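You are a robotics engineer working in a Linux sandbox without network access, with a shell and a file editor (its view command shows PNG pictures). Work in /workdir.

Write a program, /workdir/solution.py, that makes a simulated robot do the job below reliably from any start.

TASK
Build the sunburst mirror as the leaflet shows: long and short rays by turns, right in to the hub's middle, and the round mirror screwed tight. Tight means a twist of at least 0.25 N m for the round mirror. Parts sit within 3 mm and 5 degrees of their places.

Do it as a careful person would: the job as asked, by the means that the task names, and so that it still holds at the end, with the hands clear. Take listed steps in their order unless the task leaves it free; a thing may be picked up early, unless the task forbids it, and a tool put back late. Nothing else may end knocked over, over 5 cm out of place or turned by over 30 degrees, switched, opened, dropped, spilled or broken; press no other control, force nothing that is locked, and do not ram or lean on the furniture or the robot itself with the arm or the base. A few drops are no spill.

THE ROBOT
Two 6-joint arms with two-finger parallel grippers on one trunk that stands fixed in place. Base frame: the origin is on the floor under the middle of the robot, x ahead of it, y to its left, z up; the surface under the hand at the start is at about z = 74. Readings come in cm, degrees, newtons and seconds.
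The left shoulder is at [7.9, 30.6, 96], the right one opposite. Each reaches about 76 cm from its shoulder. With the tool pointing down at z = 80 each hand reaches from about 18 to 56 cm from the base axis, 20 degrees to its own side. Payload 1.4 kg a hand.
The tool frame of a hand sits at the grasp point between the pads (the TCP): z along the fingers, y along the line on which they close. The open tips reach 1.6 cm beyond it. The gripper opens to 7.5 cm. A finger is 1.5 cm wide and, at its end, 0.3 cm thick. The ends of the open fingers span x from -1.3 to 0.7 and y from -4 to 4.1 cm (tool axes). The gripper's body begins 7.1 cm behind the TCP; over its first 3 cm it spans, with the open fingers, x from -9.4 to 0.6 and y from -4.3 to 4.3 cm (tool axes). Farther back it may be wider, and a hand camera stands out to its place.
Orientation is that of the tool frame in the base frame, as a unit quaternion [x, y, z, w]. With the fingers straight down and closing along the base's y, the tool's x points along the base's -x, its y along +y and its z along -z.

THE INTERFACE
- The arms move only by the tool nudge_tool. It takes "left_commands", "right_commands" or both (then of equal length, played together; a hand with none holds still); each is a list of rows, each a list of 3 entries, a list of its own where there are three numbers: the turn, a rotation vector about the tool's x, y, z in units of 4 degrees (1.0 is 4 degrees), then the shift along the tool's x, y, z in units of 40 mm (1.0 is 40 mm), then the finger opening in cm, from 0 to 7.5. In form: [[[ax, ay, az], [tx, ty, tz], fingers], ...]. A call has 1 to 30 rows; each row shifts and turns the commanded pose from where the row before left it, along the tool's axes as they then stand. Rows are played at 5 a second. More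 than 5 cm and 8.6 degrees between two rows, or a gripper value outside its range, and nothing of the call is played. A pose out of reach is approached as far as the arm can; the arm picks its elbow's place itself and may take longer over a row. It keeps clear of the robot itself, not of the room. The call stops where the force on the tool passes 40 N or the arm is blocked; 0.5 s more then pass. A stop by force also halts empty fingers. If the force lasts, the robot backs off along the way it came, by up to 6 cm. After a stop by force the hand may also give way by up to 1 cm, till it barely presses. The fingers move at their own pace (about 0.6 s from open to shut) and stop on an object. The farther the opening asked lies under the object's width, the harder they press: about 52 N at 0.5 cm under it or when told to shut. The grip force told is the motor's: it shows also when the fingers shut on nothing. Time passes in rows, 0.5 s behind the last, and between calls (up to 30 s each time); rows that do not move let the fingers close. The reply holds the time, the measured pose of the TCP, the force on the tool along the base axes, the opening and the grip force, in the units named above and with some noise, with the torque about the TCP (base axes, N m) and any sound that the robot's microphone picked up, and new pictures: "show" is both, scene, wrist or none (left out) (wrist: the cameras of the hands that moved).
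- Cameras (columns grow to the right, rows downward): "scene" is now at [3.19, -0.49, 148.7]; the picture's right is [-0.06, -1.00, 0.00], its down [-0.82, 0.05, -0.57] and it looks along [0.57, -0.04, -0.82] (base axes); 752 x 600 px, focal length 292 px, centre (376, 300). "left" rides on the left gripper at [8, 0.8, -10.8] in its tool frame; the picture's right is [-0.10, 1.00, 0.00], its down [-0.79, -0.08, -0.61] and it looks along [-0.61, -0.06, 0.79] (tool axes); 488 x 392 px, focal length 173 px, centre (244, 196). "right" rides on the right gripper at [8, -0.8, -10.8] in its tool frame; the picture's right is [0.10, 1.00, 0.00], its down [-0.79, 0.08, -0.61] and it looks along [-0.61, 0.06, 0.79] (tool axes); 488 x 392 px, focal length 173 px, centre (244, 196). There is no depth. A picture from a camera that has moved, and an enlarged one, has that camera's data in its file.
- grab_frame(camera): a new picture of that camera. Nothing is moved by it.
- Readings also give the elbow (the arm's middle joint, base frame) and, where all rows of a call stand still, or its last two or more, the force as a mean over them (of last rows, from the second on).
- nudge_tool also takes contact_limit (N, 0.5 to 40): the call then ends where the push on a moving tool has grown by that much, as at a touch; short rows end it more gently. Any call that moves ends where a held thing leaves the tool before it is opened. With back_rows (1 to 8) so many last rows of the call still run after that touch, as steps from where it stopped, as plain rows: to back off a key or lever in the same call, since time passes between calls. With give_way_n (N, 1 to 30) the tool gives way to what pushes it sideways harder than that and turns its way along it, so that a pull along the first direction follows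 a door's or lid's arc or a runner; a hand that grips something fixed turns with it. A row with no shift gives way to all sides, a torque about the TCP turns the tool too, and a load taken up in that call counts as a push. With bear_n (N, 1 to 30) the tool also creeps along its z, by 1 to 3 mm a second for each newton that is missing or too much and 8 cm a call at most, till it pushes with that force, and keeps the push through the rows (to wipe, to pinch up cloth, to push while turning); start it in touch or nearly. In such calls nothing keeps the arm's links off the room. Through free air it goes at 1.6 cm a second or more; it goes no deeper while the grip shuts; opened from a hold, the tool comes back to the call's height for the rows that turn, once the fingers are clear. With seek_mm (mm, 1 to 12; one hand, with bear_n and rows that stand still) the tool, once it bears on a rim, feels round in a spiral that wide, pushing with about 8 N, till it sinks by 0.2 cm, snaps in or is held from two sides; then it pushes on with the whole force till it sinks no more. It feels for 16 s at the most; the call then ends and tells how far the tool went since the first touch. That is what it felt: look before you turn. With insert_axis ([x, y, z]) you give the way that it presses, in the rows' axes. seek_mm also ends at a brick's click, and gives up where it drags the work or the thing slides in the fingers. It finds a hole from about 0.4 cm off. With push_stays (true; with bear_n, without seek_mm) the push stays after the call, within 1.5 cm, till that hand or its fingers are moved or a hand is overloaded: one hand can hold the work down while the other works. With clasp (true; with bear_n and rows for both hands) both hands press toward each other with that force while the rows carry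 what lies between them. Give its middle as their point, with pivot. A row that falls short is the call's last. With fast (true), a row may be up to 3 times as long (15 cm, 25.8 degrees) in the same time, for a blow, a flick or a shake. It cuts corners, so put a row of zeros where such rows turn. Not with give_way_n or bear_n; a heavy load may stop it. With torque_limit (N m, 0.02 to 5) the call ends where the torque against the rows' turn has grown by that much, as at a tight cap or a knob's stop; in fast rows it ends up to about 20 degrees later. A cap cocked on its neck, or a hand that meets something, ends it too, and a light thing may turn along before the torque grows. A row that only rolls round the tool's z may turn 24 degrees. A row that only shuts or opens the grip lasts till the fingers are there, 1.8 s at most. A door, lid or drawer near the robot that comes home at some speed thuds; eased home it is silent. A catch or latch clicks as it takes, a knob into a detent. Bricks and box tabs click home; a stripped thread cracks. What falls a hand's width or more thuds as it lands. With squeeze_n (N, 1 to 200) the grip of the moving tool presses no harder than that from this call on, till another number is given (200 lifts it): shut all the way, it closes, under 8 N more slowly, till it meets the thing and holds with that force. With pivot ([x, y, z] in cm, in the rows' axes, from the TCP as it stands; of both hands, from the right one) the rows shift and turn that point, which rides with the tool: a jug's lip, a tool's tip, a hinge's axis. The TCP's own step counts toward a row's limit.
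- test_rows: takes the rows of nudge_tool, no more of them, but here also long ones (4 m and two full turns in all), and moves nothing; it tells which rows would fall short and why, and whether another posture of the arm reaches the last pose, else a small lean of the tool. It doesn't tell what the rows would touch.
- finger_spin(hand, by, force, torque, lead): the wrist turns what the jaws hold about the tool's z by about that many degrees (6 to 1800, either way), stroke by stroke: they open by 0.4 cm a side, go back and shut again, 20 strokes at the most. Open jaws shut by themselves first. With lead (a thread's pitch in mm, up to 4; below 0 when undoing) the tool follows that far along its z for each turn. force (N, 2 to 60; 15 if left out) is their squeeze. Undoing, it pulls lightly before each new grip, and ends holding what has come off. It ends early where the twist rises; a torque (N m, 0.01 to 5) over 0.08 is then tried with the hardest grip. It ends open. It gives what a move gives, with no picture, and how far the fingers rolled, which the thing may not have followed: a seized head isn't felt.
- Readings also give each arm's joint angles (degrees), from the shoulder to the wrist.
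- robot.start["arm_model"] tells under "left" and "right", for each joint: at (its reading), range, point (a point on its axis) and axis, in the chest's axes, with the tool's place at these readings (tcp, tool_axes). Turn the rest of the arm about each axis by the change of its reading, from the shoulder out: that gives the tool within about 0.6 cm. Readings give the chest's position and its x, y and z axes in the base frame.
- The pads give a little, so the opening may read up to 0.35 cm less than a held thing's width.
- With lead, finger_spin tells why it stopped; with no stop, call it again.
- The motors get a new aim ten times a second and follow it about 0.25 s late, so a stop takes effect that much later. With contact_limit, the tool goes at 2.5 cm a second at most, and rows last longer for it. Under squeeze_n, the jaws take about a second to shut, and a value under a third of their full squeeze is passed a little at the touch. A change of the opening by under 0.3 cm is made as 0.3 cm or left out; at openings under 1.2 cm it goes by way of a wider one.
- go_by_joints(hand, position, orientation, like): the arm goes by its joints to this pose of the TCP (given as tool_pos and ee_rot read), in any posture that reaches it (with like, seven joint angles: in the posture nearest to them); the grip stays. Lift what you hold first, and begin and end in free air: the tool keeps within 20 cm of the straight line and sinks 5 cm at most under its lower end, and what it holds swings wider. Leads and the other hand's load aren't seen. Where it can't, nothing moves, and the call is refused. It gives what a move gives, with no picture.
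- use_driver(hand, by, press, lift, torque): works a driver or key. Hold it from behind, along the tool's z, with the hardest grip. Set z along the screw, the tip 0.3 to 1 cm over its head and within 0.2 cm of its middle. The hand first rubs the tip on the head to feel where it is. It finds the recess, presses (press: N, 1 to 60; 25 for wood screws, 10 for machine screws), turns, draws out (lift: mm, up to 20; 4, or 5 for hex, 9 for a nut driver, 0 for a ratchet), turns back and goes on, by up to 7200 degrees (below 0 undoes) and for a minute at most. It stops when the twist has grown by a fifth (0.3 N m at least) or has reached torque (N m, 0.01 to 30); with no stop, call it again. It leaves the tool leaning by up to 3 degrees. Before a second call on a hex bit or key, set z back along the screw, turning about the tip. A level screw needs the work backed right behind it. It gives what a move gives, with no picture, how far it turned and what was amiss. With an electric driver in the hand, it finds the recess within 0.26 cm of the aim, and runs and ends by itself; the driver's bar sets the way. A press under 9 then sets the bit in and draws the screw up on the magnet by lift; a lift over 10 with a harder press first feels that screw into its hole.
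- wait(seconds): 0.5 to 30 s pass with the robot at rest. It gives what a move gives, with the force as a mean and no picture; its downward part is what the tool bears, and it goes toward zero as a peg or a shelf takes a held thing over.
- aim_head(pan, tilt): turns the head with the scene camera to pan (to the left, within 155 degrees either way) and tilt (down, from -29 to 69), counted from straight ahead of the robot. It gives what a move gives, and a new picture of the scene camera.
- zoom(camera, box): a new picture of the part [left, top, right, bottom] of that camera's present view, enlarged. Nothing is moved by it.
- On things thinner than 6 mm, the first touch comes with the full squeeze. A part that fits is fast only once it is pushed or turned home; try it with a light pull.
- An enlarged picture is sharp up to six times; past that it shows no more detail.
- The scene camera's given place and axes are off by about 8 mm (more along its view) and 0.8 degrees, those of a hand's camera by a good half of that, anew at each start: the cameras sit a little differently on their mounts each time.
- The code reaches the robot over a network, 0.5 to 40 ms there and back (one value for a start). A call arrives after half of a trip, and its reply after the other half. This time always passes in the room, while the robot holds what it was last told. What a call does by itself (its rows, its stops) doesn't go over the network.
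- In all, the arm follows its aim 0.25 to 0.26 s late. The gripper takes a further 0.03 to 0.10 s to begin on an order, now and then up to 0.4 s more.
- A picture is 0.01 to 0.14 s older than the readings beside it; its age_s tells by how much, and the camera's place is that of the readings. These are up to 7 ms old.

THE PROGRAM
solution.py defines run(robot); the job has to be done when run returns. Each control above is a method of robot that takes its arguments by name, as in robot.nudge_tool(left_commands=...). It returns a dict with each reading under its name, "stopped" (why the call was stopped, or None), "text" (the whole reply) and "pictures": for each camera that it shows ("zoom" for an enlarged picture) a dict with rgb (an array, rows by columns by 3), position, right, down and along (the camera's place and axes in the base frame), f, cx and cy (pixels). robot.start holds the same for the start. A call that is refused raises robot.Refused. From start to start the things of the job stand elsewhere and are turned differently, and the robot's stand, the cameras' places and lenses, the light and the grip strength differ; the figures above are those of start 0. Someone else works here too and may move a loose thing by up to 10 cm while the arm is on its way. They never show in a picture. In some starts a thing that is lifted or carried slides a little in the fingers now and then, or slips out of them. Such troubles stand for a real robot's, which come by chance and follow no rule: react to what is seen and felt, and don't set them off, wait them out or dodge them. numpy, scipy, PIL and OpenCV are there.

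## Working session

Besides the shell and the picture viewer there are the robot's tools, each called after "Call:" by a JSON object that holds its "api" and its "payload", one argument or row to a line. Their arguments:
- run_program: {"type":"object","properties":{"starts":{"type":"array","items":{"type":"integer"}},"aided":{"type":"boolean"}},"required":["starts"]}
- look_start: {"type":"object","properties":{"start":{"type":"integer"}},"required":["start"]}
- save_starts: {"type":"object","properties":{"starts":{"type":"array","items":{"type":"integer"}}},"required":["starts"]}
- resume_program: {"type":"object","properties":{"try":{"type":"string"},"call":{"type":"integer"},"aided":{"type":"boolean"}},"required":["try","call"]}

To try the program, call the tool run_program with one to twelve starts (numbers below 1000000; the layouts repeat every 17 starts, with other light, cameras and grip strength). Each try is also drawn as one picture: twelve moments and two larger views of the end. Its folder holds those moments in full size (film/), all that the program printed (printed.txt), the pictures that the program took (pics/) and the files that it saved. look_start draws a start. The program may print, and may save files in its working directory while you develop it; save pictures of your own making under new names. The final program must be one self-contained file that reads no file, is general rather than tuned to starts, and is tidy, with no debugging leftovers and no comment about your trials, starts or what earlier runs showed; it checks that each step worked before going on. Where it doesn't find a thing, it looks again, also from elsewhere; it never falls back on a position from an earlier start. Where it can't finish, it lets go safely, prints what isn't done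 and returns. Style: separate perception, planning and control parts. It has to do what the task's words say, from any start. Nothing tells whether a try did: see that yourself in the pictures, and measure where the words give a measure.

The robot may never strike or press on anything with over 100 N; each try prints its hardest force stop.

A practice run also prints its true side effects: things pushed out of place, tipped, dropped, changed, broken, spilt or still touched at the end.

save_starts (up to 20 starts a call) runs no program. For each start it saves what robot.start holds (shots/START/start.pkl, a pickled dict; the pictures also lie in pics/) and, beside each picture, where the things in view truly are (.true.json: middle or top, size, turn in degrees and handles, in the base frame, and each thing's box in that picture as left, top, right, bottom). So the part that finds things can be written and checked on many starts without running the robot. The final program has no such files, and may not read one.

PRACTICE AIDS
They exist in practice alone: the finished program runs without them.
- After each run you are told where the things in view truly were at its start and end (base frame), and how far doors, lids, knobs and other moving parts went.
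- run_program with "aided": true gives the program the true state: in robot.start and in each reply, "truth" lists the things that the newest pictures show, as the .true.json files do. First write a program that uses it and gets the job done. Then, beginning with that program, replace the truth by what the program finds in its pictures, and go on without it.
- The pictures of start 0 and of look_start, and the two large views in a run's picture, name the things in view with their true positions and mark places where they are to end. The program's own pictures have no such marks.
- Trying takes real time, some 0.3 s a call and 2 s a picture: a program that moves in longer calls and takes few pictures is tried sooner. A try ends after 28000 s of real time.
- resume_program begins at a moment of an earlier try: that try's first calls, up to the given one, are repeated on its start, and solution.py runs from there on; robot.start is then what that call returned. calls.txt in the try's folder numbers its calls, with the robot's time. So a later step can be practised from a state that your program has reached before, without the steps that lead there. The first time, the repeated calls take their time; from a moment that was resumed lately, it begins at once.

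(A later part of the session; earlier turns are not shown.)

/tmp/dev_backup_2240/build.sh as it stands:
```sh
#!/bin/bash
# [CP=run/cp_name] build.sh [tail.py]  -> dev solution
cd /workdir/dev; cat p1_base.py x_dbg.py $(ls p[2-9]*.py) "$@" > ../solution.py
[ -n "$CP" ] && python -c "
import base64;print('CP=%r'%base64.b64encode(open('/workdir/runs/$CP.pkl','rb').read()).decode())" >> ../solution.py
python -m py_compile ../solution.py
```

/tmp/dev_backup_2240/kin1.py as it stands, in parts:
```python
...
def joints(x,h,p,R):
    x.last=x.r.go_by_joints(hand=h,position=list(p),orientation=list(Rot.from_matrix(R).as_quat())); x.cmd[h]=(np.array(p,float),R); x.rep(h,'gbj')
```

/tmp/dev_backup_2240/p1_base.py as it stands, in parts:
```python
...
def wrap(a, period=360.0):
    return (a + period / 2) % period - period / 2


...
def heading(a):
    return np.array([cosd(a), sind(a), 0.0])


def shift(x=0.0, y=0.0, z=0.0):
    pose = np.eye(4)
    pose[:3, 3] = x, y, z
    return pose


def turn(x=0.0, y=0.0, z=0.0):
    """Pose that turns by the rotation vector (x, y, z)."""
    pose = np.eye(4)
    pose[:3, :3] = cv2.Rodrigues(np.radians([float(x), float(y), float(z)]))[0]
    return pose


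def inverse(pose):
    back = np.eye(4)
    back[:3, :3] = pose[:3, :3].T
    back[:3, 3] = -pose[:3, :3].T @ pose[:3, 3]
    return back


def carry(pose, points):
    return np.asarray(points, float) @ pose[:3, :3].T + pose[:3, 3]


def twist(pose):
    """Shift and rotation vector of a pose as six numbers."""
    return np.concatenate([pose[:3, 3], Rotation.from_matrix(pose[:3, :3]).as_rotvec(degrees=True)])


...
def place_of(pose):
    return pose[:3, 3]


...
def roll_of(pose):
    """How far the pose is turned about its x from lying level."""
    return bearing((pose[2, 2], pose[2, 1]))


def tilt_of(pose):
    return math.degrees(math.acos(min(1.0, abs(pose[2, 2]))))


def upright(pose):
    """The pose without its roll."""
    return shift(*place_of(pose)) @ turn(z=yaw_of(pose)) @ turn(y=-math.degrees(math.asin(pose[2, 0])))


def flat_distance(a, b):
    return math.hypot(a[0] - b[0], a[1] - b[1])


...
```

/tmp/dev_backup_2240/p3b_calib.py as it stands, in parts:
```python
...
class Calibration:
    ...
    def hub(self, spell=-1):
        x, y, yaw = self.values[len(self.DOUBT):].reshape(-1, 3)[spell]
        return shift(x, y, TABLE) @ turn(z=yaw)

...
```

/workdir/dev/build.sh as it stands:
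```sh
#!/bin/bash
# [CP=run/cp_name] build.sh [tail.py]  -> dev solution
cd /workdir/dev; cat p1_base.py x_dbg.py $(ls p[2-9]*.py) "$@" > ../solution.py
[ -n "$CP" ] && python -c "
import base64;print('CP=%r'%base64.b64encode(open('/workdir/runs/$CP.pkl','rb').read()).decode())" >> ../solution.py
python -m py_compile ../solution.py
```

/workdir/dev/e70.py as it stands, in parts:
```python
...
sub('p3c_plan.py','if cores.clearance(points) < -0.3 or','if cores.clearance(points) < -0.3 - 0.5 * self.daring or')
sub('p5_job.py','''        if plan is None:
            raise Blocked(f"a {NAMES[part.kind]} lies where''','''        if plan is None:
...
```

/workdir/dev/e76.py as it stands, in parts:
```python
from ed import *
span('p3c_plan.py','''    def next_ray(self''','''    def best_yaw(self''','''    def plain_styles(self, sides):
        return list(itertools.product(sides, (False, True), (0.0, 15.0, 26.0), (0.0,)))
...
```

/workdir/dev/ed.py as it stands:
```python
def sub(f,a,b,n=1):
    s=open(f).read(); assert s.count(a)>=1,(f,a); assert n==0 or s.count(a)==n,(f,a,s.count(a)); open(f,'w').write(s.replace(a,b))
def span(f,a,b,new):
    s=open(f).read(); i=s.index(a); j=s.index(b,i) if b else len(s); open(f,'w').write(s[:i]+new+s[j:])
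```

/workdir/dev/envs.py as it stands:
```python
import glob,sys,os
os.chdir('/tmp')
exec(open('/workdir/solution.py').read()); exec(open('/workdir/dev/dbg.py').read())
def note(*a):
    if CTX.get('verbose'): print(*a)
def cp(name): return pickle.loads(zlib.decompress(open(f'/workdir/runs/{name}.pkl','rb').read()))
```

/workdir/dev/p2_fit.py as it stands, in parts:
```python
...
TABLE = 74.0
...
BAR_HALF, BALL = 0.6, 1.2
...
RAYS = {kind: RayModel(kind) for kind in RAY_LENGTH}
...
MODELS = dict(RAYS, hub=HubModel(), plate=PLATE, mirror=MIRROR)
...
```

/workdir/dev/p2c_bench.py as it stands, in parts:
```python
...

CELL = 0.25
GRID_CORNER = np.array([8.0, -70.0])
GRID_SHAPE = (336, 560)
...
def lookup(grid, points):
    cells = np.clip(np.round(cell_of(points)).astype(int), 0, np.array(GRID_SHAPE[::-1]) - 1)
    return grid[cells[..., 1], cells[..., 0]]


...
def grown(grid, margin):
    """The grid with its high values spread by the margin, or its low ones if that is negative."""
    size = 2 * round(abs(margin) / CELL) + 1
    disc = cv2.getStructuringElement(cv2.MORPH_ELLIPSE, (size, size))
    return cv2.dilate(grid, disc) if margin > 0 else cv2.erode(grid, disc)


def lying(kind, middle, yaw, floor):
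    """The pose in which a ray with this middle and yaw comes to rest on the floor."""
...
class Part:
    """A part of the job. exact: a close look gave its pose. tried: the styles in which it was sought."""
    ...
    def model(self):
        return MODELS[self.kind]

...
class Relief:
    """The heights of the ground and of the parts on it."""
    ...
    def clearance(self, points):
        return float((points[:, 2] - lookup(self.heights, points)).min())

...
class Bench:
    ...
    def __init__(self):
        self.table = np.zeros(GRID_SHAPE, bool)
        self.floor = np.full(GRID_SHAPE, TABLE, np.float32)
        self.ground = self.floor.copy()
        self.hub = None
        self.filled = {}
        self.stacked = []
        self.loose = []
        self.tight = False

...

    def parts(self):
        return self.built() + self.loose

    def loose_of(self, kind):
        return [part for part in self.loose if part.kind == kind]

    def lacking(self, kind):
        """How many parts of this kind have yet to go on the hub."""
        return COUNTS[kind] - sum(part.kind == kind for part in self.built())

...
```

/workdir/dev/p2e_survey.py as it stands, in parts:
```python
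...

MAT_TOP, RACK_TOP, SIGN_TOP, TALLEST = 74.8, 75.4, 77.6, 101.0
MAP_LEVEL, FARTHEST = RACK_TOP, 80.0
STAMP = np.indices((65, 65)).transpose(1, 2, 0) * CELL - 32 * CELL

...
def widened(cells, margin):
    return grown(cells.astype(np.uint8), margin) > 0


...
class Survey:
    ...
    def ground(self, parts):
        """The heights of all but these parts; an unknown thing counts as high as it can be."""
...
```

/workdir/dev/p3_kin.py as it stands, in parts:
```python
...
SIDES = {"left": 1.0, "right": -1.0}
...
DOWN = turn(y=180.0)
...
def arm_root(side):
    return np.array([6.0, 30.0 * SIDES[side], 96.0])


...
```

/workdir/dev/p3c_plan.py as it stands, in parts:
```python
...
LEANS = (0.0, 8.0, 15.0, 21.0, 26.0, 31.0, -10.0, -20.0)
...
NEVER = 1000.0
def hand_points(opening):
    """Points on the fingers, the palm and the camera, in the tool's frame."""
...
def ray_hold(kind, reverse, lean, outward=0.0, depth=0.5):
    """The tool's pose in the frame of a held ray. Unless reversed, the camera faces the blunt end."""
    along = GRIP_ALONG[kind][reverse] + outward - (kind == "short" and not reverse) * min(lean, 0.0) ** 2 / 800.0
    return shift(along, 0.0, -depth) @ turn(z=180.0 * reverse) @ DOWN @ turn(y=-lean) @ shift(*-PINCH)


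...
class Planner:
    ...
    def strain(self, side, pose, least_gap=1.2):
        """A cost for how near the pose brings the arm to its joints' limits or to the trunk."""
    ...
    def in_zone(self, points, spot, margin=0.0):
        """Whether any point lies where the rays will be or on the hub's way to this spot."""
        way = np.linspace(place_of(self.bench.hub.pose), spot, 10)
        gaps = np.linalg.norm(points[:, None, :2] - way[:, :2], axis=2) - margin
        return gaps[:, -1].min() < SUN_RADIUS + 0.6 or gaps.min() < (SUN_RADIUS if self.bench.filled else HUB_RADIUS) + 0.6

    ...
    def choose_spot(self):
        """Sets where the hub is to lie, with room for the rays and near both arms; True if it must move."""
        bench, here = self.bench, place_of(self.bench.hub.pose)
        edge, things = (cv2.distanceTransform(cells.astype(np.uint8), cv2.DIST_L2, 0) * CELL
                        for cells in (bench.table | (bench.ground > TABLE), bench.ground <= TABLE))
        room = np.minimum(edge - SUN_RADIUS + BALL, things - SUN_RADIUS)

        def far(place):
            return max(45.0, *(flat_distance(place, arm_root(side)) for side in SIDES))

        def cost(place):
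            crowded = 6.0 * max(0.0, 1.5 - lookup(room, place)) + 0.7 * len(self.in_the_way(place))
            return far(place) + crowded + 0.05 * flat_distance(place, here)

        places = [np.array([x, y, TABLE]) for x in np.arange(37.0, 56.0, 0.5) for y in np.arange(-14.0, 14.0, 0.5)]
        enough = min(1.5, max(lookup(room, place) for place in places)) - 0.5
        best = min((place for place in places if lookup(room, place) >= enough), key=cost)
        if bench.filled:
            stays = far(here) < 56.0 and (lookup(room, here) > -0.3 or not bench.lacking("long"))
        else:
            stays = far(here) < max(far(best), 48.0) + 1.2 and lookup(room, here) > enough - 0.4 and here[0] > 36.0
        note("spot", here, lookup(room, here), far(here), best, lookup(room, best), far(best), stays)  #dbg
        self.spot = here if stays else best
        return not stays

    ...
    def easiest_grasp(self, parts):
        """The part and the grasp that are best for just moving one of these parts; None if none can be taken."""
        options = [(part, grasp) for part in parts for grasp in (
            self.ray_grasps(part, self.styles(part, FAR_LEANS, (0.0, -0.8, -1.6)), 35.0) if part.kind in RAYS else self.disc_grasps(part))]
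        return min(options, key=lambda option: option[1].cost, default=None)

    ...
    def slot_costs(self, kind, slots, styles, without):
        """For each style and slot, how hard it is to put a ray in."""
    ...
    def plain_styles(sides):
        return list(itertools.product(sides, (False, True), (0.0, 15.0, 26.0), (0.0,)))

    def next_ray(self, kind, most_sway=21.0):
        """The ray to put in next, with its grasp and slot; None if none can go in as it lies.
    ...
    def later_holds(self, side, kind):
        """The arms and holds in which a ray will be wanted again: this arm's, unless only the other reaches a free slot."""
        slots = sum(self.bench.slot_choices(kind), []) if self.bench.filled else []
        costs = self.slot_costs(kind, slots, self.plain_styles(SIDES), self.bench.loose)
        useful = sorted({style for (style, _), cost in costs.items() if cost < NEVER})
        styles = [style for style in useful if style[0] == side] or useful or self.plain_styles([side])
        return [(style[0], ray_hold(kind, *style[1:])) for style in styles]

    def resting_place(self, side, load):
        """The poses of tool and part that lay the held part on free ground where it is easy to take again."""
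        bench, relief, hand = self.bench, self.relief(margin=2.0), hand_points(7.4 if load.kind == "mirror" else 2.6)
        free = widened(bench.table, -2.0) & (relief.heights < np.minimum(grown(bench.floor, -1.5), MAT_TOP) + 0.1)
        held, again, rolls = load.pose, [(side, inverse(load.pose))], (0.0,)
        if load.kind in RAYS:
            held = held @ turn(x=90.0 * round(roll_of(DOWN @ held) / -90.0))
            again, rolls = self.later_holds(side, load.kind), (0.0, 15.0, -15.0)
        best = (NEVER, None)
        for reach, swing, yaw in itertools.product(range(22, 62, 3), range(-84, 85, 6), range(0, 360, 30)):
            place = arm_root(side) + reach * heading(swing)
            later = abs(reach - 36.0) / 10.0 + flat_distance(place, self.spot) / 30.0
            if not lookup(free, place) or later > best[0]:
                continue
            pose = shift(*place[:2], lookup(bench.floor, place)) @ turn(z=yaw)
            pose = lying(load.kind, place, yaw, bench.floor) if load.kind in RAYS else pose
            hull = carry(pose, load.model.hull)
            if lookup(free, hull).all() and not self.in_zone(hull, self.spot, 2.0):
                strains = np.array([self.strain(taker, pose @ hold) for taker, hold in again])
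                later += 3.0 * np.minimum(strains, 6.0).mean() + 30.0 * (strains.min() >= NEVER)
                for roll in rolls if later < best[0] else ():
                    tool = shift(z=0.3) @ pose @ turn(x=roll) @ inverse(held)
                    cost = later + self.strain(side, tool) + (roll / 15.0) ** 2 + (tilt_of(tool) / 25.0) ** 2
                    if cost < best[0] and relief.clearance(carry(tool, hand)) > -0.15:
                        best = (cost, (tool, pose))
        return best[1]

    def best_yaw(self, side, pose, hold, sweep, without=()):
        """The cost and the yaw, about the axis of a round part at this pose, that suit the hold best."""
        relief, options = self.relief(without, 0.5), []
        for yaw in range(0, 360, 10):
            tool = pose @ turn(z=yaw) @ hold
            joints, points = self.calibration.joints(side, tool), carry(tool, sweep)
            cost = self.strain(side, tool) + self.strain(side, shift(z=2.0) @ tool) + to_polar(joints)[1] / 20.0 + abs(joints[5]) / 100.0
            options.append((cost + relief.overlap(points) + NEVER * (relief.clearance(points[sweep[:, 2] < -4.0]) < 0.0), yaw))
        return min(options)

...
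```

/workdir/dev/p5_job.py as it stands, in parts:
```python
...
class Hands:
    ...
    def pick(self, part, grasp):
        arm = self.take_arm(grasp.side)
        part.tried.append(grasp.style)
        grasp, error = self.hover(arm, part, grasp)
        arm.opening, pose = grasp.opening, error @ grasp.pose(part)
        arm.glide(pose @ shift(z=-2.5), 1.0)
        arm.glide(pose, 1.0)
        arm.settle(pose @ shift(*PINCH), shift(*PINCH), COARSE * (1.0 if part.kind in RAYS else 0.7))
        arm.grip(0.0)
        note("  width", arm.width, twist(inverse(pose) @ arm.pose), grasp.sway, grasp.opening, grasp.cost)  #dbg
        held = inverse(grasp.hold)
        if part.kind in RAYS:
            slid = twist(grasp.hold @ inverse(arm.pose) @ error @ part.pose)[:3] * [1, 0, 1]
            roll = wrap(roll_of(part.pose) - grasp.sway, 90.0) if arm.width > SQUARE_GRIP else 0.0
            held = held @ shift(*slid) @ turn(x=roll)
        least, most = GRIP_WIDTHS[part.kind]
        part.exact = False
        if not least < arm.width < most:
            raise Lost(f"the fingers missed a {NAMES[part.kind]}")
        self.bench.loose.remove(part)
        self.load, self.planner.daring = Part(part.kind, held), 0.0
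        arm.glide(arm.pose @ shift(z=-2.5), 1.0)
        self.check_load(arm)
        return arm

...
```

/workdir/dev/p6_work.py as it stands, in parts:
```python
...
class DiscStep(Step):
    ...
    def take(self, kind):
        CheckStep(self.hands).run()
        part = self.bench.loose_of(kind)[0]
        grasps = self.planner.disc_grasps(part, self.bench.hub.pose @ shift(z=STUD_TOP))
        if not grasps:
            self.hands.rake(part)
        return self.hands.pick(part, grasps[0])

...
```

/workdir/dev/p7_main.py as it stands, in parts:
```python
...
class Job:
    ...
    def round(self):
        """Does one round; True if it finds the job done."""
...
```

View /tmp/a.png

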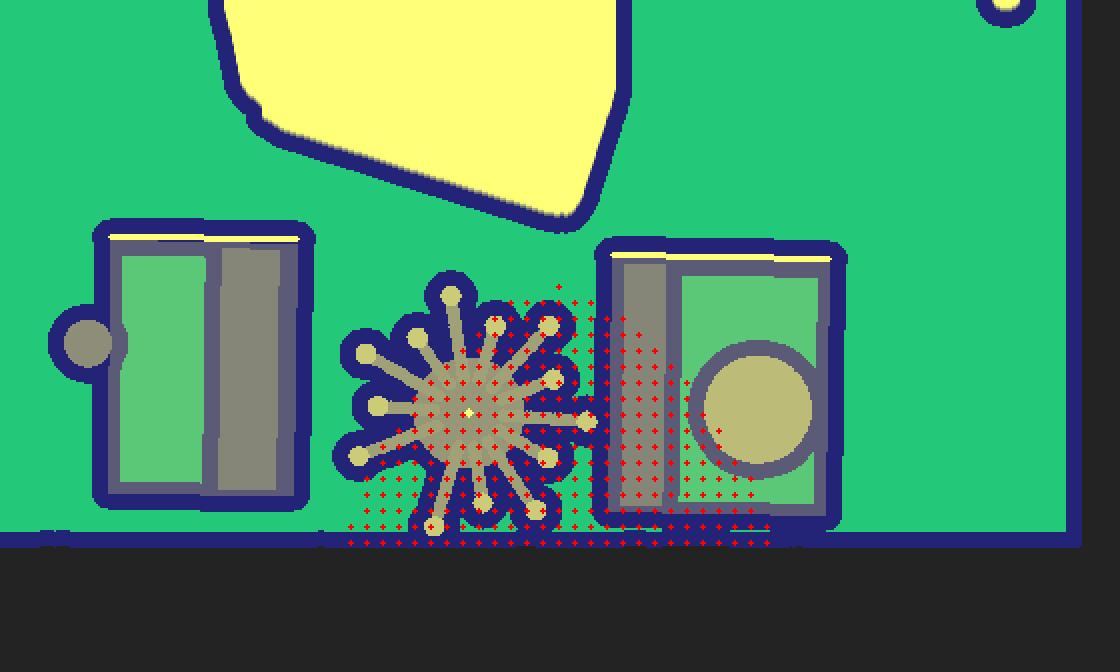

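```bash
cd /workdir/dev && cat > e77.py <<'EOF'
from ed import *
span('p3c_plan.py','''    def resting_place(self''','''    def best_yaw(self''','''    def free_poses(self, side, kind):
        """Poses in which a part of this kind lies clear of all others: on free ground, or where one has lain before."""
        bench, hull = self.bench, MODELS[kind].hull
        free = widened(bench.table, -2.0) & (self.relief(margin=2.0).heights < np.minimum(grown(bench.floor, -1.5), MAT_TOP) + 0.1)
        for reach, swing, yaw in itertools.product(range(22, 62, 3), range(-84, 85, 6), range(0, 360, 30)):
            place = arm_root(side) + reach * heading(swing)
            if lookup(free, place):
                pose = shift(*place[:2], lookup(bench.floor, place)) @ turn(z=yaw)
                pose = lying(kind, place, yaw, bench.floor) if kind in RAYS else pose
                if lookup(free, carry(pose, hull)).all():
                    yield pose
        others = Relief(np.zeros_like(bench.floor), bench.parts(), 1.5)
        for part in bench.vacated:
            if part.kind == kind and others.clearance(carry(part.pose, hull)) > 0.0:
                yield part.pose

    def resting_place(self, side, load):
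        """The poses of tool and part that lay the held part down where it is easy to take again."""
        bench, hand = self.bench, hand_points(7.4 if load.kind == "mirror" else 2.6)
        relief = Relief(np.where(np.isclose(bench.ground, RACK_TOP), MAT_TOP, bench.ground), bench.parts(), 2.0)
        held, again, rolls = load.pose, [(side, inverse(load.pose))], (0.0,)
        if load.kind in RAYS:
            held = held @ turn(x=90.0 * round(roll_of(DOWN @ held) / -90.0))
            again, rolls = self.later_holds(side, load.kind), (0.0, 15.0, -15.0)
        best = (NEVER, None)
        for pose in self.free_poses(side, load.kind):
            middle = carry(pose, load.model.balance)
            later = abs(flat_distance(middle, arm_root(side)) - 36.0) / 10.0 + flat_distance(middle, self.spot) / 30.0
            later += 3.0 * (lookup(bench.floor, middle) > MAT_TOP + 0.1)
            if later < best[0] and not self.in_zone(carry(pose, load.model.hull), self.spot, 1.5):
                strains = np.array([self.strain(taker, pose @ hold) for taker, hold in again])
                later += 3.0 * np.minimum(strains, 6.0).mean() + 30.0 * (strains.min() >= NEVER)
                for roll in rolls if later < best[0] else ():
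                    tool = shift(z=0.3) @ pose @ turn(x=roll) @ inverse(held)
                    cost = later + self.strain(side, tool) + (roll / 15.0) ** 2 + (tilt_of(tool) / 25.0) ** 2
                    if cost < best[0] and relief.clearance(carry(tool, hand)) > -0.15:
                        best = (cost, (tool, pose))
        return best[1]

''')
sub('p2c_bench.py','''        self.loose = []
''','''        self.loose, self.vacated = [], []
''')
sub('p2c_bench.py','''    def parts(self):''','''    def take(self, part):
        """Strikes a part off the loose ones; keeps the place of a ray that lay squarely on a rack."""
        self.loose.remove(part)
        level = part.kind in RAYS and abs(part.pose[2, 0]) < 0.04 and abs(wrap(roll_of(part.pose), 90.0)) < 6.0
        if level and abs(part.pose[2, 3] - RACK_TOP - BAR_HALF) < 0.3:
            self.vacated.append(Part(part.kind, upright(part.pose)))

    def parts(self):''')
sub('p5_job.py','self.bench.loose.remove(part)','self.bench.take(part)')
sub('p2e_survey.py','''MAT_TOP, RACK_TOP, SIGN_TOP, TALLEST = 74.8, 75.4, 77.6, 101.0
''','')
sub('p2c_bench.py','''CELL = 0.25
''','''MAT_TOP, RACK_TOP, SIGN_TOP, TALLEST = 74.8, 75.4, 77.6, 101.0
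CELL = 0.25
''')
EOF
python e77.py; ./build.sh; cat > t77.py <<'EOF'
exec(open('/workdir/dev/envs.py').read())
import time
job=cp('043_start31/cp_998'); P,B=job.planner,job.bench
B.vacated=[]; old=cp('043_start31/cp_324').bench; old.vacated=B.vacated
for p in old.loose_of('short'): old.take(p)
print(len(B.vacated))
ray=B.loose_of('short')[0]; print(P.next_ray('short'))
part,g=P.easiest_grasp([ray]); print(g.style,g.cost)
B.loose.remove(ray); t=time.time()
tool,pose=P.resting_place('right',Part('short',inverse(g.hold))); print(twist(pose),tilt_of(tool),P.strain('right',tool),time.time()-t)
B.loose.append(Part('short',pose)); c=P.next_ray('short'); print(c and (c[1].style,c[1].cost,c[2]))
EOF
python t77.py; sed -n '110,215p' p2e_survey.py; cat p5b_look.py
```

```text
5
None
('right', False, 0.0, 0.0) 0.0
[ 34.86 -37.07  74.56   0.    -4.87   0.  ] 4.870141258612023 0.0 0.35304856300354004
None
        top = self.field & (np.indices(GRID_SHAPE)[0] >= self.front + 2)
        slate = cleaned(self.slate & top & ~self.footprint(parts, 0.8), 0.5)
        wood = self.wood & top & ~self.footprint([part for part in parts if part.kind not in RAYS], 0.8)
        count, labels = cv2.connectedComponents(widened(slate, 4.0).astype(np.uint8))
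        self.floor, self.signs = np.full(GRID_SHAPE, TABLE, np.float32), np.zeros(GRID_SHAPE, np.uint8)
        for label in range(1, count):
            box = box_round((labels == label) & slate)
            if 18.0 < min(box[1]) * CELL and max(box[1]) * CELL < 40.0:
                corners = np.array([self.along_sight(place_at(*c, MAP_LEVEL), MAT_TOP) for c in cv2.boxPoints(box)])
                mat = cv2.fillConvexPoly(np.zeros(GRID_SHAPE, np.uint8), np.round(cell_of(corners)).astype(np.int32), 1)
                self.floor[mat > 0] = MAT_TOP
                ends = corners[np.argsort(corners[:, 0])[2:]]
                cv2.line(self.signs, *np.round(cell_of(ends + [0.6, 0.0, 0.0])).astype(int).tolist(), 1, 2)
                self.map_rack(widened(mat, -0.75), wood, unit(ends[1] - ends[0]))

    def map_rack(self, mat, wood, across):
        """Marks the rack: its two rails are the lanes along the mat that are mostly wood."""
        lanes = np.round(np.tensordot(across[:2], np.indices(GRID_SHAPE), 1)).astype(int)
        lanes -= lanes.min()
        rails = np.nonzero(np.bincount(lanes[mat], wood[mat]) * CELL > 9.0)[0]
        if len(rails) and np.ptp(rails) * CELL < 9.0:
            self.floor[mat & (lanes >= rails.min()) & (lanes <= rails.max())] = RACK_TOP

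    def ground(self, parts):
        """The heights of all but these parts; an unknown thing counts as high as it can be."""
        known = self.wood | ~self.seen | self.footprint(parts, 0.8) | (grown(self.floor, 1.0) > TABLE)
        unknown = widened(widened(cleaned(self.table & ~known, 0.75) | self.paper, 1.5), -1.5)
        ground, depth = np.where(self.signs > 0, np.float32(SIGN_TOP), self.floor), np.zeros(GRID_SHAPE[1], np.float32)
        for row, present in zip(ground, unknown):
            depth = (depth + CELL) * present
            np.maximum(row, np.minimum(TABLE + 4.0 * depth, TALLEST), out=row)
        return ground

    def hub_places(self):
        """The places that look most like the hub's ring of teeth."""
        score = filtered(self.brown, mean_of(band(4.4, 6.4)) - mean_of(band(0.0, 3.0) | band(7.6, 8.0)))
        return [self.along_sight(place_at(*cell, MAP_LEVEL), TABLE + TOOTH_TOP) - [0.0, 0.0, TOOTH_TOP]
                for cell in peaks(score * self.field, 0.12, 2)]

    def amiss(self, hub, filled):
        """The filled slots whose ray's ball doesn't show in its place, if the hub has this pose."""
        def share(slot, kind):
            ball = self.along_sight(carry(hub @ slot_pose(slot), RAYS[kind].ball), MAP_LEVEL)
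            return lookup(self.teal if kind == "short" else self.silver, ball + ring(0.5, 0.0, 6)).mean()

        return [slot for slot, kind in filled.items() if share(slot, kind) < 0.4]

    def find_discs(self, kind, known, floor):
        """A list of the plate or the mirror where it rests on the floor; empty if it isn't seen."""
        model, free = MODELS[kind], self.field & ~self.footprint([part for part in known if part.kind == "short"], 0.3)
        if kind == "plate":
            score = filtered(self.silver, mean_of(band(3.2, 6.4)) - mean_of(band(7.3, 8.0)))
        else:
            score = filtered(self.gold * free, mean_of(band(2.2, 3.2)) - mean_of(band(0.0, 1.8) | band(3.8, 4.5)))
        options = []
        for column, row in peaks(score * self.field, 0.45 if kind == "plate" else 0.12, 3):
            spot = place_at(column, row, MAP_LEVEL)
            middle = self.along_sight(spot, lookup(floor, spot) + model.balance[2])
            guesses = [resting(model, middle + offset, floor) for offset in np.r_[np.zeros((1, 3)), ring(0.7, 0.0, 4)]]
            fit = best_fit(self.view_of(spot), model, guesses, [1.0, 1.0, 0.02, 4.0, 4.0, 0.01], WIDE)
            options.append((fit.support + score[row, column], fit.pose))
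            note("  disc", kind, spot[:2], score[row, column], fit.support, tilt_of(fit.pose))  #dbg
        merit, pose = max(options, key=lambda pair: pair[0], default=(0.0, None))
        return [Part(kind, levelled(pose))] if merit > 0.8 else []

    def ray_scores(self, kind, free):
        """For each cell, how well a ray with its middle there suits the colours, and its yaw."""
        length, yaws, scores = RAY_LENGTH[kind], np.arange(0.0, 360.0, 6.0), []
        bar_colour, ball_colour = (self.gold, self.teal) if kind == "short" else (self.silver, self.silver)
        for yaw in yaws:
            along, across = STAMP @ heading(yaw)[:2] + length / 2, np.abs(STAMP @ heading(yaw + 90.0)[:2])
            beside, centre = (along > 0.0) & (along < length - 2 * BALL), heading(yaw)[:2] * (length / 2 - BALL)
            bar = filtered(bar_colour * free, mean_of(beside & (across < 0.5)) - mean_of(beside & (np.abs(across - 1.35) < 0.3)))
            ball = filtered(ball_colour * free, mean_of(band(0.0, BALL, centre) & (across > 0.5))
                            - mean_of(band(1.6, 2.1, centre) & ((along > length - BALL) | (across > 1.2))))
            scores.append(0.6 * bar + 0.4 * ball - np.maximum(0.3 - np.minimum(bar, ball), 0.0))
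        return np.max(scores, 0), yaws[np.argmax(scores, 0)]

    def find_rays(self, kind, count, known, floor):
        """Up to so many rays of this kind that rest on the floor, apart from the known parts."""
        score, yaws = self.ray_scores(kind, ~self.footprint([part for part in known if part.kind in (kind, "plate")], 0.1))
        model, middle, rays = RAYS[kind], (RAY_LENGTH[kind] / 2, 0.0, 0.0), []
        moves = moves_about(middle, np.linspace(-0.8, 0.8, 11), np.linspace(-0.45, 0.45, 7), np.linspace(-4.5, 4.5, 7))
        note("  scores", kind, np.array([score[r, c] for c, r in peaks(score * self.field, 0.3, count + 3)]))  #dbg
        for column, row in peaks(score * self.field, 0.6, count + 6):
            spot, yaw = place_at(column, row, MAP_LEVEL), yaws[row, column]
            level = carry(lying(kind, spot, yaw, floor), middle)[2] + 0.3 * (kind == "long")
            pose = scan(self.view_of(spot), model, lying(kind, self.along_sight(spot, level), yaw, floor), moves, 0.15)
            ray = Part(kind, lying(kind, carry(pose, middle), yaw_of(pose), floor))
            if len(rays) < count and not any(ray.overlaps(other) for other in rays + known):
                rays.append(ray)
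        return rays

    def find_loose(self, bench):
        """Adds to the bench those of its missing parts that are seen."""
        floor = np.maximum(Relief(self.floor, bench.built()[1:]).heights,
                           np.minimum(Relief(self.floor, [bench.hub]).heights, TABLE + SLOT_FLOOR))
        for kind in ("plate", "long", "short", "mirror"):
            count = bench.lacking(kind) - len(bench.loose_of(kind))
            if count > 0 and kind in RAYS:
                bench.loose += self.find_rays(kind, count, bench.parts(), floor)
            elif count > 0:
                bench.loose += self.find_discs(kind, bench.parts(), floor)


# ---------------------------------------------------------------------------
# Control: looking over the table
# ---------------------------------------------------------------------------

TILES = [np.array([[x, middle + y, MAP_LEVEL] for x in (16.0, 78.0) for y in (-21.0, 21.0)]) for middle in (42.0, 0.0, -42.0)]
CALIBRATION_VIEWS = ((165.0, 0.0, 0.0, 25.0), (175.0, 0.0, -100.0, 19.0), (180.0, 15.0, -55.0, 22.0), (180.0, 0.0, 0.0, 17.0),
                     (180.0, -15.0, 55.0, 22.0), (175.0, 0.0, 100.0, 19.0), (160.0, -12.0, 75.0, 20.0), (160.0, 12.0, -75.0, 20.0))


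class Lookout:
    """Brings the bench and the calibration up to date."""

    def __init__(self, hands):
        self.hands, self.head, self.bench, self.calibration = hands, hands.head, hands.bench, hands.calibration
        self.calibrated_at = {}

    def find_hub(self, survey, plates):
        """A close view of the hub and the hub's pose in it; it may lie under the plate."""
        bench = self.bench
        last = bench.hub.pose if bench.hub else shift(z=TABLE)
        facing = turn(z=yaw_of(last))
        if plates and bench.filled and flat_distance(place_of(plates[0].pose), place_of(last)) < 14.0:
            view = self.head.look(carry(last, ring(SUN_RADIUS + 1.5, 1.0, 12)))
            fits = [locate_turned_hub(view, shift(*place_of(pose)[:2], TABLE) @ facing, bench.filled, shadows_of(plates))
                    for pose in (plates[0].pose, last)]
            fit = max(fits, key=lambda fit: fit.support)
            note("  hub under plate", twist(fit.pose), fit.support, fit.count)  #dbg
            if fit.support > 0.6:
                return view, fit.pose
        for place in survey.hub_places():
            view, guess = self.head.look(place + ring(SUN_RADIUS + 1.5, 1.0, 12)), shift(*place) @ facing
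            fit = find_hub(view, guess, 1.5, bench.filled) or find_hub(view, guess, 1.5, {}, 0.45)
            if fit is not None:
                note("  hub", twist(fit.pose), fit.support, fit.count)  #dbg
                return view, fit.pose
        raise Lost("the hub isn't seen")

    def survey(self):
        """Finds the hub, the loose parts and the ground; gives the filled slots that don't look so."""
        bench = self.bench
        survey = Survey([self.head.look()] + [self.head.look(tile) for tile in TILES])
        plates = survey.find_discs("plate", [], Relief(survey.floor, bench.built()[:1 + len(bench.filled)]).heights)
        view, hub = self.find_hub(survey, plates)
        hub = min((hub @ turn(z=steps * SLOT_STEP) for steps in sorted(range(-7, 7), key=abs)),
                  key=lambda pose: len(survey.amiss(pose, bench.filled)))
        plate = find_stacked(view, hub, "plate")
        mirror = find_stacked(view, hub, "mirror") if plate else []
        bench.hub = Part("hub", shift(*view.on_level(view.project(place_of(hub)), TABLE)) @ turn(z=yaw_of(hub)))
        earlier, complete = bench.loose, mirror or len(bench.filled) == SLOTS
        bench.stacked = plate + mirror if complete else []
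        for _ in range(2):
            bench.loose = [] if complete else list(plate)
            survey.find_loose(bench)
            survey.map_floor(bench.parts())
        bench.table, bench.floor, bench.ground = survey.table, survey.floor, survey.ground(bench.parts())
        if not mirror:
            self.search(survey)
        for part in bench.loose:
            part.recall(earlier)
        note("SURVEY", len(bench.filled), [p.kind for p in bench.stacked], {k: len(bench.loose_of(k)) for k in COUNTS}, "amiss", survey.amiss(hub, bench.filled)); audit(bench)  #dbg
        return survey.amiss(hub, bench.filled)

    def search(self, survey):
        """Looks with the hands' cameras if no part of the kind that comes next has been seen."""
        bench, hands = self.bench, self.hands
        for side, (x, y) in itertools.product(SIDES, ((40.0, 12.0), (58.0, 30.0), (35.0, 50.0))):
            kind = bench.next_kind()
            if kind is None or bench.loose_of(kind):
                return
            arm = hands.take_arm(side)
            hands.face(arm, np.array([x, y * SIDES[side], TABLE]), 0.0, (30.0, 36.0))
            Survey([arm.look()], survey).find_loose(bench)

    def uncalibrated(self):
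        """The arms that haven't looked at the hub near where it lies now."""
        place = place_of(self.bench.hub.pose)
        return [side for side in SIDES if side not in self.calibrated_at or flat_distance(self.calibrated_at[side], place) > 5.0]

    def sight_hub(self, guess):
        view = self.head.look(carry(guess, ring(HUB_RADIUS + 3.0, 1.0, 12)))
        return view, find_hub(view, guess, 2.0, self.bench.filled)

    def calibrate(self, side):
        """Finds the errors of an arm and its camera by looking at the hub from several postures."""
        hands, calibration, bench = self.hands, self.calibration, self.bench
        first_view, first = self.sight_hub(bench.hub.pose)
        if first is None:
            raise Lost("the hub isn't seen")
        arm, known = hands.take_arm(side), len(calibration.sightings)
        calibration.begin_spell(on_table(first.pose))
        calibration.add("scene", None, first_view, first)
        calibration.solve()
        self.circle_hub(arm)
        hands.park(arm)
        last_view, last = self.sight_hub(calibration.hub())
        if last is None or norm(twist(inverse(first.pose) @ first_view.pose @ inverse(last_view.pose) @ last.pose)[:2]) > 0.4:
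            calibration.drop_spell()
            calibration.solve()
            raise Lost("the hub was moved")
        if len(calibration.sightings) < known + 4:
            raise Lost("the hub isn't seen from the hand")
        note("offsets", side, calibration.offsets(side), calibration.values[calibration.BASES[side]], calibration.values[calibration.MOUNTS[side]], calibration.values[calibration.MOUNTS["scene"]], "hub", twist(calibration.hub()), "rms", calibration.misfits(calibration.values).std())  #dbg
        bench.hub.pose = calibration.hub()
        self.calibrated_at[side] = place_of(bench.hub.pose)

    def circle_hub(self, arm):
        hands, calibration, views, radius = self.hands, self.calibration, [], 4.0
        size = View(hands.link.lenses[arm.side], np.eye(4)).size
        arm.opening = 7.5
        for steepest, tilt, roll, distance in CALIBRATION_VIEWS:
            pose = hands.planner.viewpoint(arm.side, place_of(calibration.hub()), hands.body(arm), roll, distance, tilt, steepest)
            if pose is None:
                continue
            hands.travel(arm, pose)
            views.append(arm.look(box=(np.tile(size, 2) * [0.25, 0.025, 0.75, 0.525]).tolist()))
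            fit = find_hub(views[-1], calibration.hub(), radius, self.bench.filled)
            note("  cal", arm.side, tilt_of(pose), fit and (twist(inverse(calibration.hub()) @ fit.pose), round(fit.support, 2), fit.count))  #dbg
            if fit is not None:
                calibration.add(arm.side, arm.joints, views[-1], fit)
                calibration.solve()
                radius = 2.0
        tips = find_fingertips(views, views[0].pose @ inverse(calibration.mount(arm.side)), arm.width) if len(views) > 3 else None
        note("  tips", tips is not None)  #dbg
        if tips is not None:
            calibration.tips[arm.side] = tips, arm.width
            calibration.solve()
```

```bash
cd /workdir/dev && cat >> t77.py <<'EOF'
B.loose.pop()
again=P.later_holds('right','short'); hand=hand_points(2.6)
relief = Relief(np.where(np.isclose(B.ground, RACK_TOP), MAT_TOP, B.ground), B.parts(), 2.0)
others = Relief(np.zeros_like(B.floor), B.parts(), 1.5)
for v in B.vacated:
    pose=v.pose; tool=shift(z=.3)@pose@g.hold
    print(twist(pose),others.clearance(carry(pose,v.model.hull)),P.in_zone(carry(pose,v.model.hull),P.spot,1.5),[round(P.strain(t,pose@h),1) for t,h in again],P.strain('right',tool),relief.clearance(carry(tool,hand)))
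print([(s,twist(h)) for s,h in again])
EOF
python t77.py
```

```text
5
None
('right', False, 0.0, 0.0) 0.0
[ 34.86 -37.07  74.56   0.    -4.87   0.  ] 4.870141258612023 0.0 0.34517669677734375
None
[ 48.02  -7.75  76.    -0.    -0.   -90.  ] 74.80000305175781 False [1000.0, 1000.0, 1000.0] 0.6216463908662946 0.9500000000000028
[ 34.88  -7.5   76.    -0.    -0.   -90.  ] 74.80000305175781 False [1000.0, 1000.0, 1000.0] 1000.0 0.9500000000000028
[ 52.33  -7.68  76.    -0.    -0.   -90.  ] 74.80000305175781 False [1000.0, 1000.0, 1000.0] 0.33586184896284976 0.9500000000000028
[ 39.34  -7.59  76.    -0.    -0.   -90.  ] 74.80000305175781 False [1000.0, 1000.0, 1000.0] 1.4899847710436291 0.9500000000000028
[ 43.56  -7.59  76.    -0.    -0.   -90.  ] 74.80000305175781 False [1000.0, 1000.0, 1000.0] 1.04481875593263 0.9500000000000028
[('left', array([   4.25,    0.  ,    1.05, -180.  ,    0.  ,    0.  ])), ('left', array([   4.67,    0.  ,    1.11, -178.46,    0.  ,   23.49])), ('left', array([   4.98,   -0.  ,    1.09, -175.39,    0.  ,   40.49]))]
```

```bash
cd /workdir/dev && cat > e78.py <<'EOF'
from ed import *
sub('p3c_plan.py','''                strains = np.array([self.strain(taker, pose @ hold) for taker, hold in again])
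''','''                strains = np.array([min(self.strain(taker, pose @ turn(x=roll) @ hold) + (roll / 10.0) ** 2 for roll in rolls)
                                    for taker, hold in again])
''')
EOF
python e78.py; ./build.sh; python t77.py | head -5; cat > t79.py <<'EOF'
exec(open('/workdir/dev/envs.py').read())
job=cp('043_start31/cp_998'); P,B=job.planner,job.bench
B.loose=[]; B.filled={}; B.ground[:]=TABLE
for x,y in ((37,0),(37,8),(40,11),(40,14),(45,0),(45,4),(48,0),(50,3),(52,0),(36,14),(36,-16)):
    B.hub.pose=shift(x,y,TABLE); out=[]
    st=[s for s in itertools.product(SIDES,(False,True),LEANS,(0.0,))]
    for kind in RAYS:
        c=P.slot_costs(kind,range(14),st,[]); p=P.plain_styles(SIDES)
        out.append(''.join('-LRB'[sum(w*any(c[s,k]<NEVER for s in st if s[0]==side) for w,side in ((1,'left'),(2,'right')))] for k in range(14)))
        out.append(''.join('-LRB'[sum(w*any(c[s,k]<NEVER for s in p if s[0]==side) for w,side in ((1,'left'),(2,'right')))] for k in range(14)))
    print(x,y,round(max(flat_distance([x,y,0],arm_root(s)) for s in SIDES),1),out)
EOF
python t79.py
```

```text
5
None
('right', False, 0.0, 0.0) 0.0
[ 34.86 -37.07  74.56   0.    -4.87   0.  ] 4.870141258612023 0.0 0.6060149669647217
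None
37 0 43.1 ['BBBBBBBBBBBBBB', 'BBBBBBBBBBBBBB', 'BBBBBBBBBBBBBB', 'BBBBBBBBBBBBBB']
37 8 49.0 ['BBBBBBBBBBBBBB', 'BBBBBBBBBBBBBB', 'BBBBBBBBBBBBBB', 'BBBBBBBBBBBBBB']
40 11 53.3 ['LLLLLBBBBBBBBB', 'LLLLLLBBBBBBBL', 'BBBBBBBBBBBBBB', 'LLLLLLBBBBBBBL']
40 14 55.6 ['LLLLLLLBBBBBLL', 'LLLLLLLBBBBBLL', 'LLLLLLLBBBBBLL', 'LLLLLLLBBBBBLL']
45 0 49.2 ['BBBBBBBBBBBBBB', 'BBBBBBBBBBBBBB', 'BBBBBBBBBBBBBB', 'BBBBBBBBBBBBBB']
45 4 51.7 ['BBBBBBBBBBBBBB', 'LLLLBBBBBBBBBB', 'BBBBBBBBBBBBBB', 'LLLLBBBBBBBBBB']
48 0 51.6 ['BBBBBBBBBBBBBB', '--LLBBBBBBBRRR', 'BBBBBBBBBBBBBB', '-LLLBBBBBBBRRR']
50 3 55.0 ['LLLLLLBBBBBBLL', '--LLLLBBBBBR--', 'LLLLLLBBBBBBLL', '-LLLLLBBBBBR--']
52 0 54.9 ['---LLLBBBRRR--', '---LLLBBBRRR--', '---LLLBBBRRR--', '---LLLBBBRRR--']
36 14 53.3 ['LLLLLBLBBBBBBB', 'LLLLLLLBBBBBBL', 'BBBBBBLBBBBBBB', 'LLLLLLLBBBBBBL']
36 -16 54.9 ['RRBBBBBBRRRRRR', 'RRBBBBBBRRRRRR', 'RRBBBBBBRRRRRR', 'RRBBBBBBRRRRRR']
```

```bash
cd /workdir/dev && cat >> t77.py <<'EOF'
for v in B.vacated[1::2]:
  for rev in (False,True):
    for lean in (0,8,15,26,-10):
        print(place_of(v.pose)[:2],rev,lean,[ (round(P.strain('left',v.pose@turn(x=r)@ray_hold('short',rev,lean)),1)) for r in (0,7,15,-7,-15)],P.calibration.joints('left',v.pose@ray_hold('short',rev,lean)))
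EOF
python t77.py | tail -20
```

```text
[34.88 -7.5 ] False 0 [1000.0, 1000.0, np.float64(1.2), 1000.0, 1000.0] [-57.51  84.02  13.02  80.75  -3.09  26.89]
[34.88 -7.5 ] False 8 [np.float64(1.9), 0.0, 0.0, 1000.0, 1000.0] [-56.02  69.17  41.76  60.18  -7.46  28.  ]
[34.88 -7.5 ] False 15 [0.0, 0.0, 0.0, np.float64(0.7), 1000.0] [-54.59  60.08  59.72  45.6  -11.53  28.66]
[34.88 -7.5 ] False 26 [0.0, 0.0, 0.0, 0.0, 0.0] [-52.14  51.12  78.83  26.6  -18.35  28.98]
[34.88 -7.5 ] False -10 [1000.0, 1000.0, 1000.0, 1000.0, 1000.0] [-59.09  85.56  13.02  87.82   1.93  25.08]
[34.88 -7.5 ] True 0 [1000.0, 1000.0, 1000.0, 1000.0, 1000.0] [ -51.53   55.46   69.93   52.51   -3.03 -147.14]
[34.88 -7.5 ] True 8 [1000.0, 1000.0, 1000.0, 1000.0, 1000.0] [ -53.37   62.89   54.27   67.18    1.64 -149.12]
[34.88 -7.5 ] True 15 [1000.0, 1000.0, 1000.0, 1000.0, 1000.0] [ -54.88   74.15   31.81   84.3     5.38 -151.18]
[34.88 -7.5 ] True 26 [1000.0, 1000.0, 1000.0, 1000.0, 1000.0] [ -57.04   84.52   13.02  102.56   10.55 -154.93]
[34.88 -7.5 ] True -10 [1000.0, 1000.0, 1000.0, 1000.0, 1000.0] [ -49.13   49.53   84.52   36.21   -9.44 -145.3 ]
[39.34 -7.59] False 0 [1000.0, 1000.0, 1000.0, 1000.0, 1000.0] [-53.76  84.35  13.02  80.49  -3.06  30.63]
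[39.34 -7.59] False 8 [1000.0, 1000.0, np.float64(0.4), 1000.0, 1000.0] [-52.19  83.6   13.02  74.87  -7.86  31.82]
[39.34 -7.59] False 15 [np.float64(2.5), 0.0, 0.0, 1000.0, 1000.0] [-50.71  70.1   40.02  55.93 -12.31  32.52]
[39.34 -7.59] False 26 [0.0, 0.0, 0.0, np.float64(0.0), 1000.0] [-48.18  58.14  65.26  34.3  -19.72  32.87]
[39.34 -7.59] False -10 [1000.0, 1000.0, 1000.0, 1000.0, 1000.0] [-55.43  85.79  13.02  87.33   2.5   28.71]
[39.34 -7.59] True 0 [1000.0, 1000.0, 1000.0, 1000.0, 1000.0] [ -47.55   63.49   54.36   60.11   -2.99 -143.16]
[39.34 -7.59] True 8 [1000.0, 1000.0, 1000.0, 1000.0, 1000.0] [ -49.44   75.28   29.75   79.05    2.12 -145.21]
[39.34 -7.59] True 15 [1000.0, 1000.0, 1000.0, 1000.0, 1000.0] [ -51.     83.69   13.02   93.03    6.23 -147.37]
[39.34 -7.59] True 26 [1000.0, 1000.0, 1000.0, 1000.0, 1000.0] [ -53.27   84.77   13.02  101.49   11.98 -151.35]
[39.34 -7.59] True -10 [1000.0, 1000.0, 1000.0, 1000.0, 1000.0] [ -45.11   56.2    71.63   42.97   -9.91 -141.27]
```

```bash
cd /workdir/dev && cat > e79.py <<'EOF'
from ed import *
sub('p2c_bench.py','''            self.vacated.append(Part(part.kind, upright(part.pose)))
''','''            ends = np.eye(4), shift(part.model.bar_length) @ turn(z=180.0)
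            self.vacated += [Part(part.kind, upright(part.pose) @ end) for end in ends]
''')
sub('p2c_bench.py','keeps the place of a ray that lay squarely on a rack.','a ray that lay squarely on a rack leaves a place, for either way round.')
sub('p3c_plan.py','''        costs = self.slot_costs(kind, slots, self.plain_styles(SIDES), self.bench.loose)
''','''        costs = self.slot_costs(kind, slots, self.plain_styles(SIDES), self.bench.loose)
''')
sub('p3c_plan.py','''(False, True), (0.0, 15.0, 26.0), (0.0,)))''','''(False, True), (-15.0, 0.0, 15.0, 26.0), (0.0,)))''')
sub('p3c_plan.py','''        if bench.filled:
            stays = far(here) < 56.0 and (lookup(room, here) > -0.3 or not bench.lacking("long"))
        else:
            stays = far(here) < max(far(best), 48.0) + 1.2 and lookup(room, here) > enough - 0.4 and here[0] > 36.0
''','''        beyond = far(here) - max(far(best), 48.0)
        if bench.filled:
            stays = beyond < 3.0 and (lookup(room, here) > -0.3 or not bench.lacking("long"))
        else:
            stays = beyond < 1.2 and lookup(room, here) > enough - 0.4 and here[0] > 36.0
''')
EOF
python e79.py; ./build.sh; python t77.py | head -5; grep -n "def upright" -A6 p*.py
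```

```text
10
None
('right', False, 0.0, 0.0) 0.0
[ 48.02 -14.35  76.    -0.     0.    90.  ] 0.0 0.0 0.7258956432342529
(('left', True, 26.0, 0.0), np.float64(5.323307280948453), 5)
p1_base.py:98:def upright(pose):
p1_base.py-99-    """The pose without its roll."""
p1_base.py-100-    return shift(*place_of(pose)) @ turn(z=yaw_of(pose)) @ turn(y=-math.degrees(math.asin(pose[2, 0])))
p1_base.py-101-
p1_base.py-102-
p1_base.py-103-def flat_distance(a, b):
p1_base.py-104-    return math.hypot(a[0] - b[0], a[1] - b[1])
```

```bash
cd /workdir/dev && ./build.sh && ls && wc -l p*.py && wc -l ../solution.py
```

```text
build.sh
dbg.py
e1.py
e10.py
e11.py
e12.py
e13.py
e14.py
e2.py
e3.py
e4.py
e5.py
e6.py
e7.py
e70.py
e71.py
e72.py
e73.py
e74.py
e75.py
e76.py
e77.py
e78.py
e79.py
e7lib.py
e8.py
e9.py
e9lib.py
ed.py
env.py
envs.py
heldset.py
hov.py
ins.py
kf.py
kin0.py
kin1.py
lib0.py
meas_hub.py
mont.py
nn.py
p1_base.py
p2_fit.py
p2b_hand.py
p2c_bench.py
p2d_track.py
p2e_survey.py
p3_kin.py
p3b_calib.py
p3c_plan.py
p4_ctl.py
p5_job.py
p5b_look.py
p6_work.py
p7_main.py
plot.py
seat_eval.py
seatset.py
sm.py
t1.py
t10.py
t11.py
t12.py
t13.py
t14.py
t15.py
t16.py
t17.py
t18.py
t19.py
t2.py
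t20.py
t21.py
t22.py
t23.py
t24.py
t25.py
t26.py
t27.py
t28.py
t29.py
t3.py
t30.py
t31.py
t32.py
t33.py
t34.py
t35.py
t36.py
t37.py
t38.py
t39.py
t4.py
t40.py
t41.py
t42.py
t43.py
t44.py
t45.py
t46.py
t47.py
t48.py
t49.py
t5.py
t50.py
t51.py
t52.py
t53.py
t54.py
t55.py
t56.py
t57.py
t6.py
t60.py
t61.py
t62.py
t63.py
t64.py
t7.py
t70.py
t71.py
t72.py
t73.py
t74.py
t75.py
t76.py
t77.py
t78.py
t79.py
t8.py
t9.py
tr.py
v.py
x_body.py
x_ctl0.py
x_dbg.py
   111 p1_base.py
   379 p2_fit.py
    87 p2b_hand.py
   155 p2c_bench.py
   156 p2d_track.py
   214 p2e_survey.py
   122 p3_kin.py
    86 p3b_calib.py
   416 p3c_plan.py
   264 p4_ctl.py
   199 p5_job.py
   128 p5b_look.py
   386 p6_work.py
    94 p7_main.py
    20 plot.py
  2817 total
2834 ../solution.py
```

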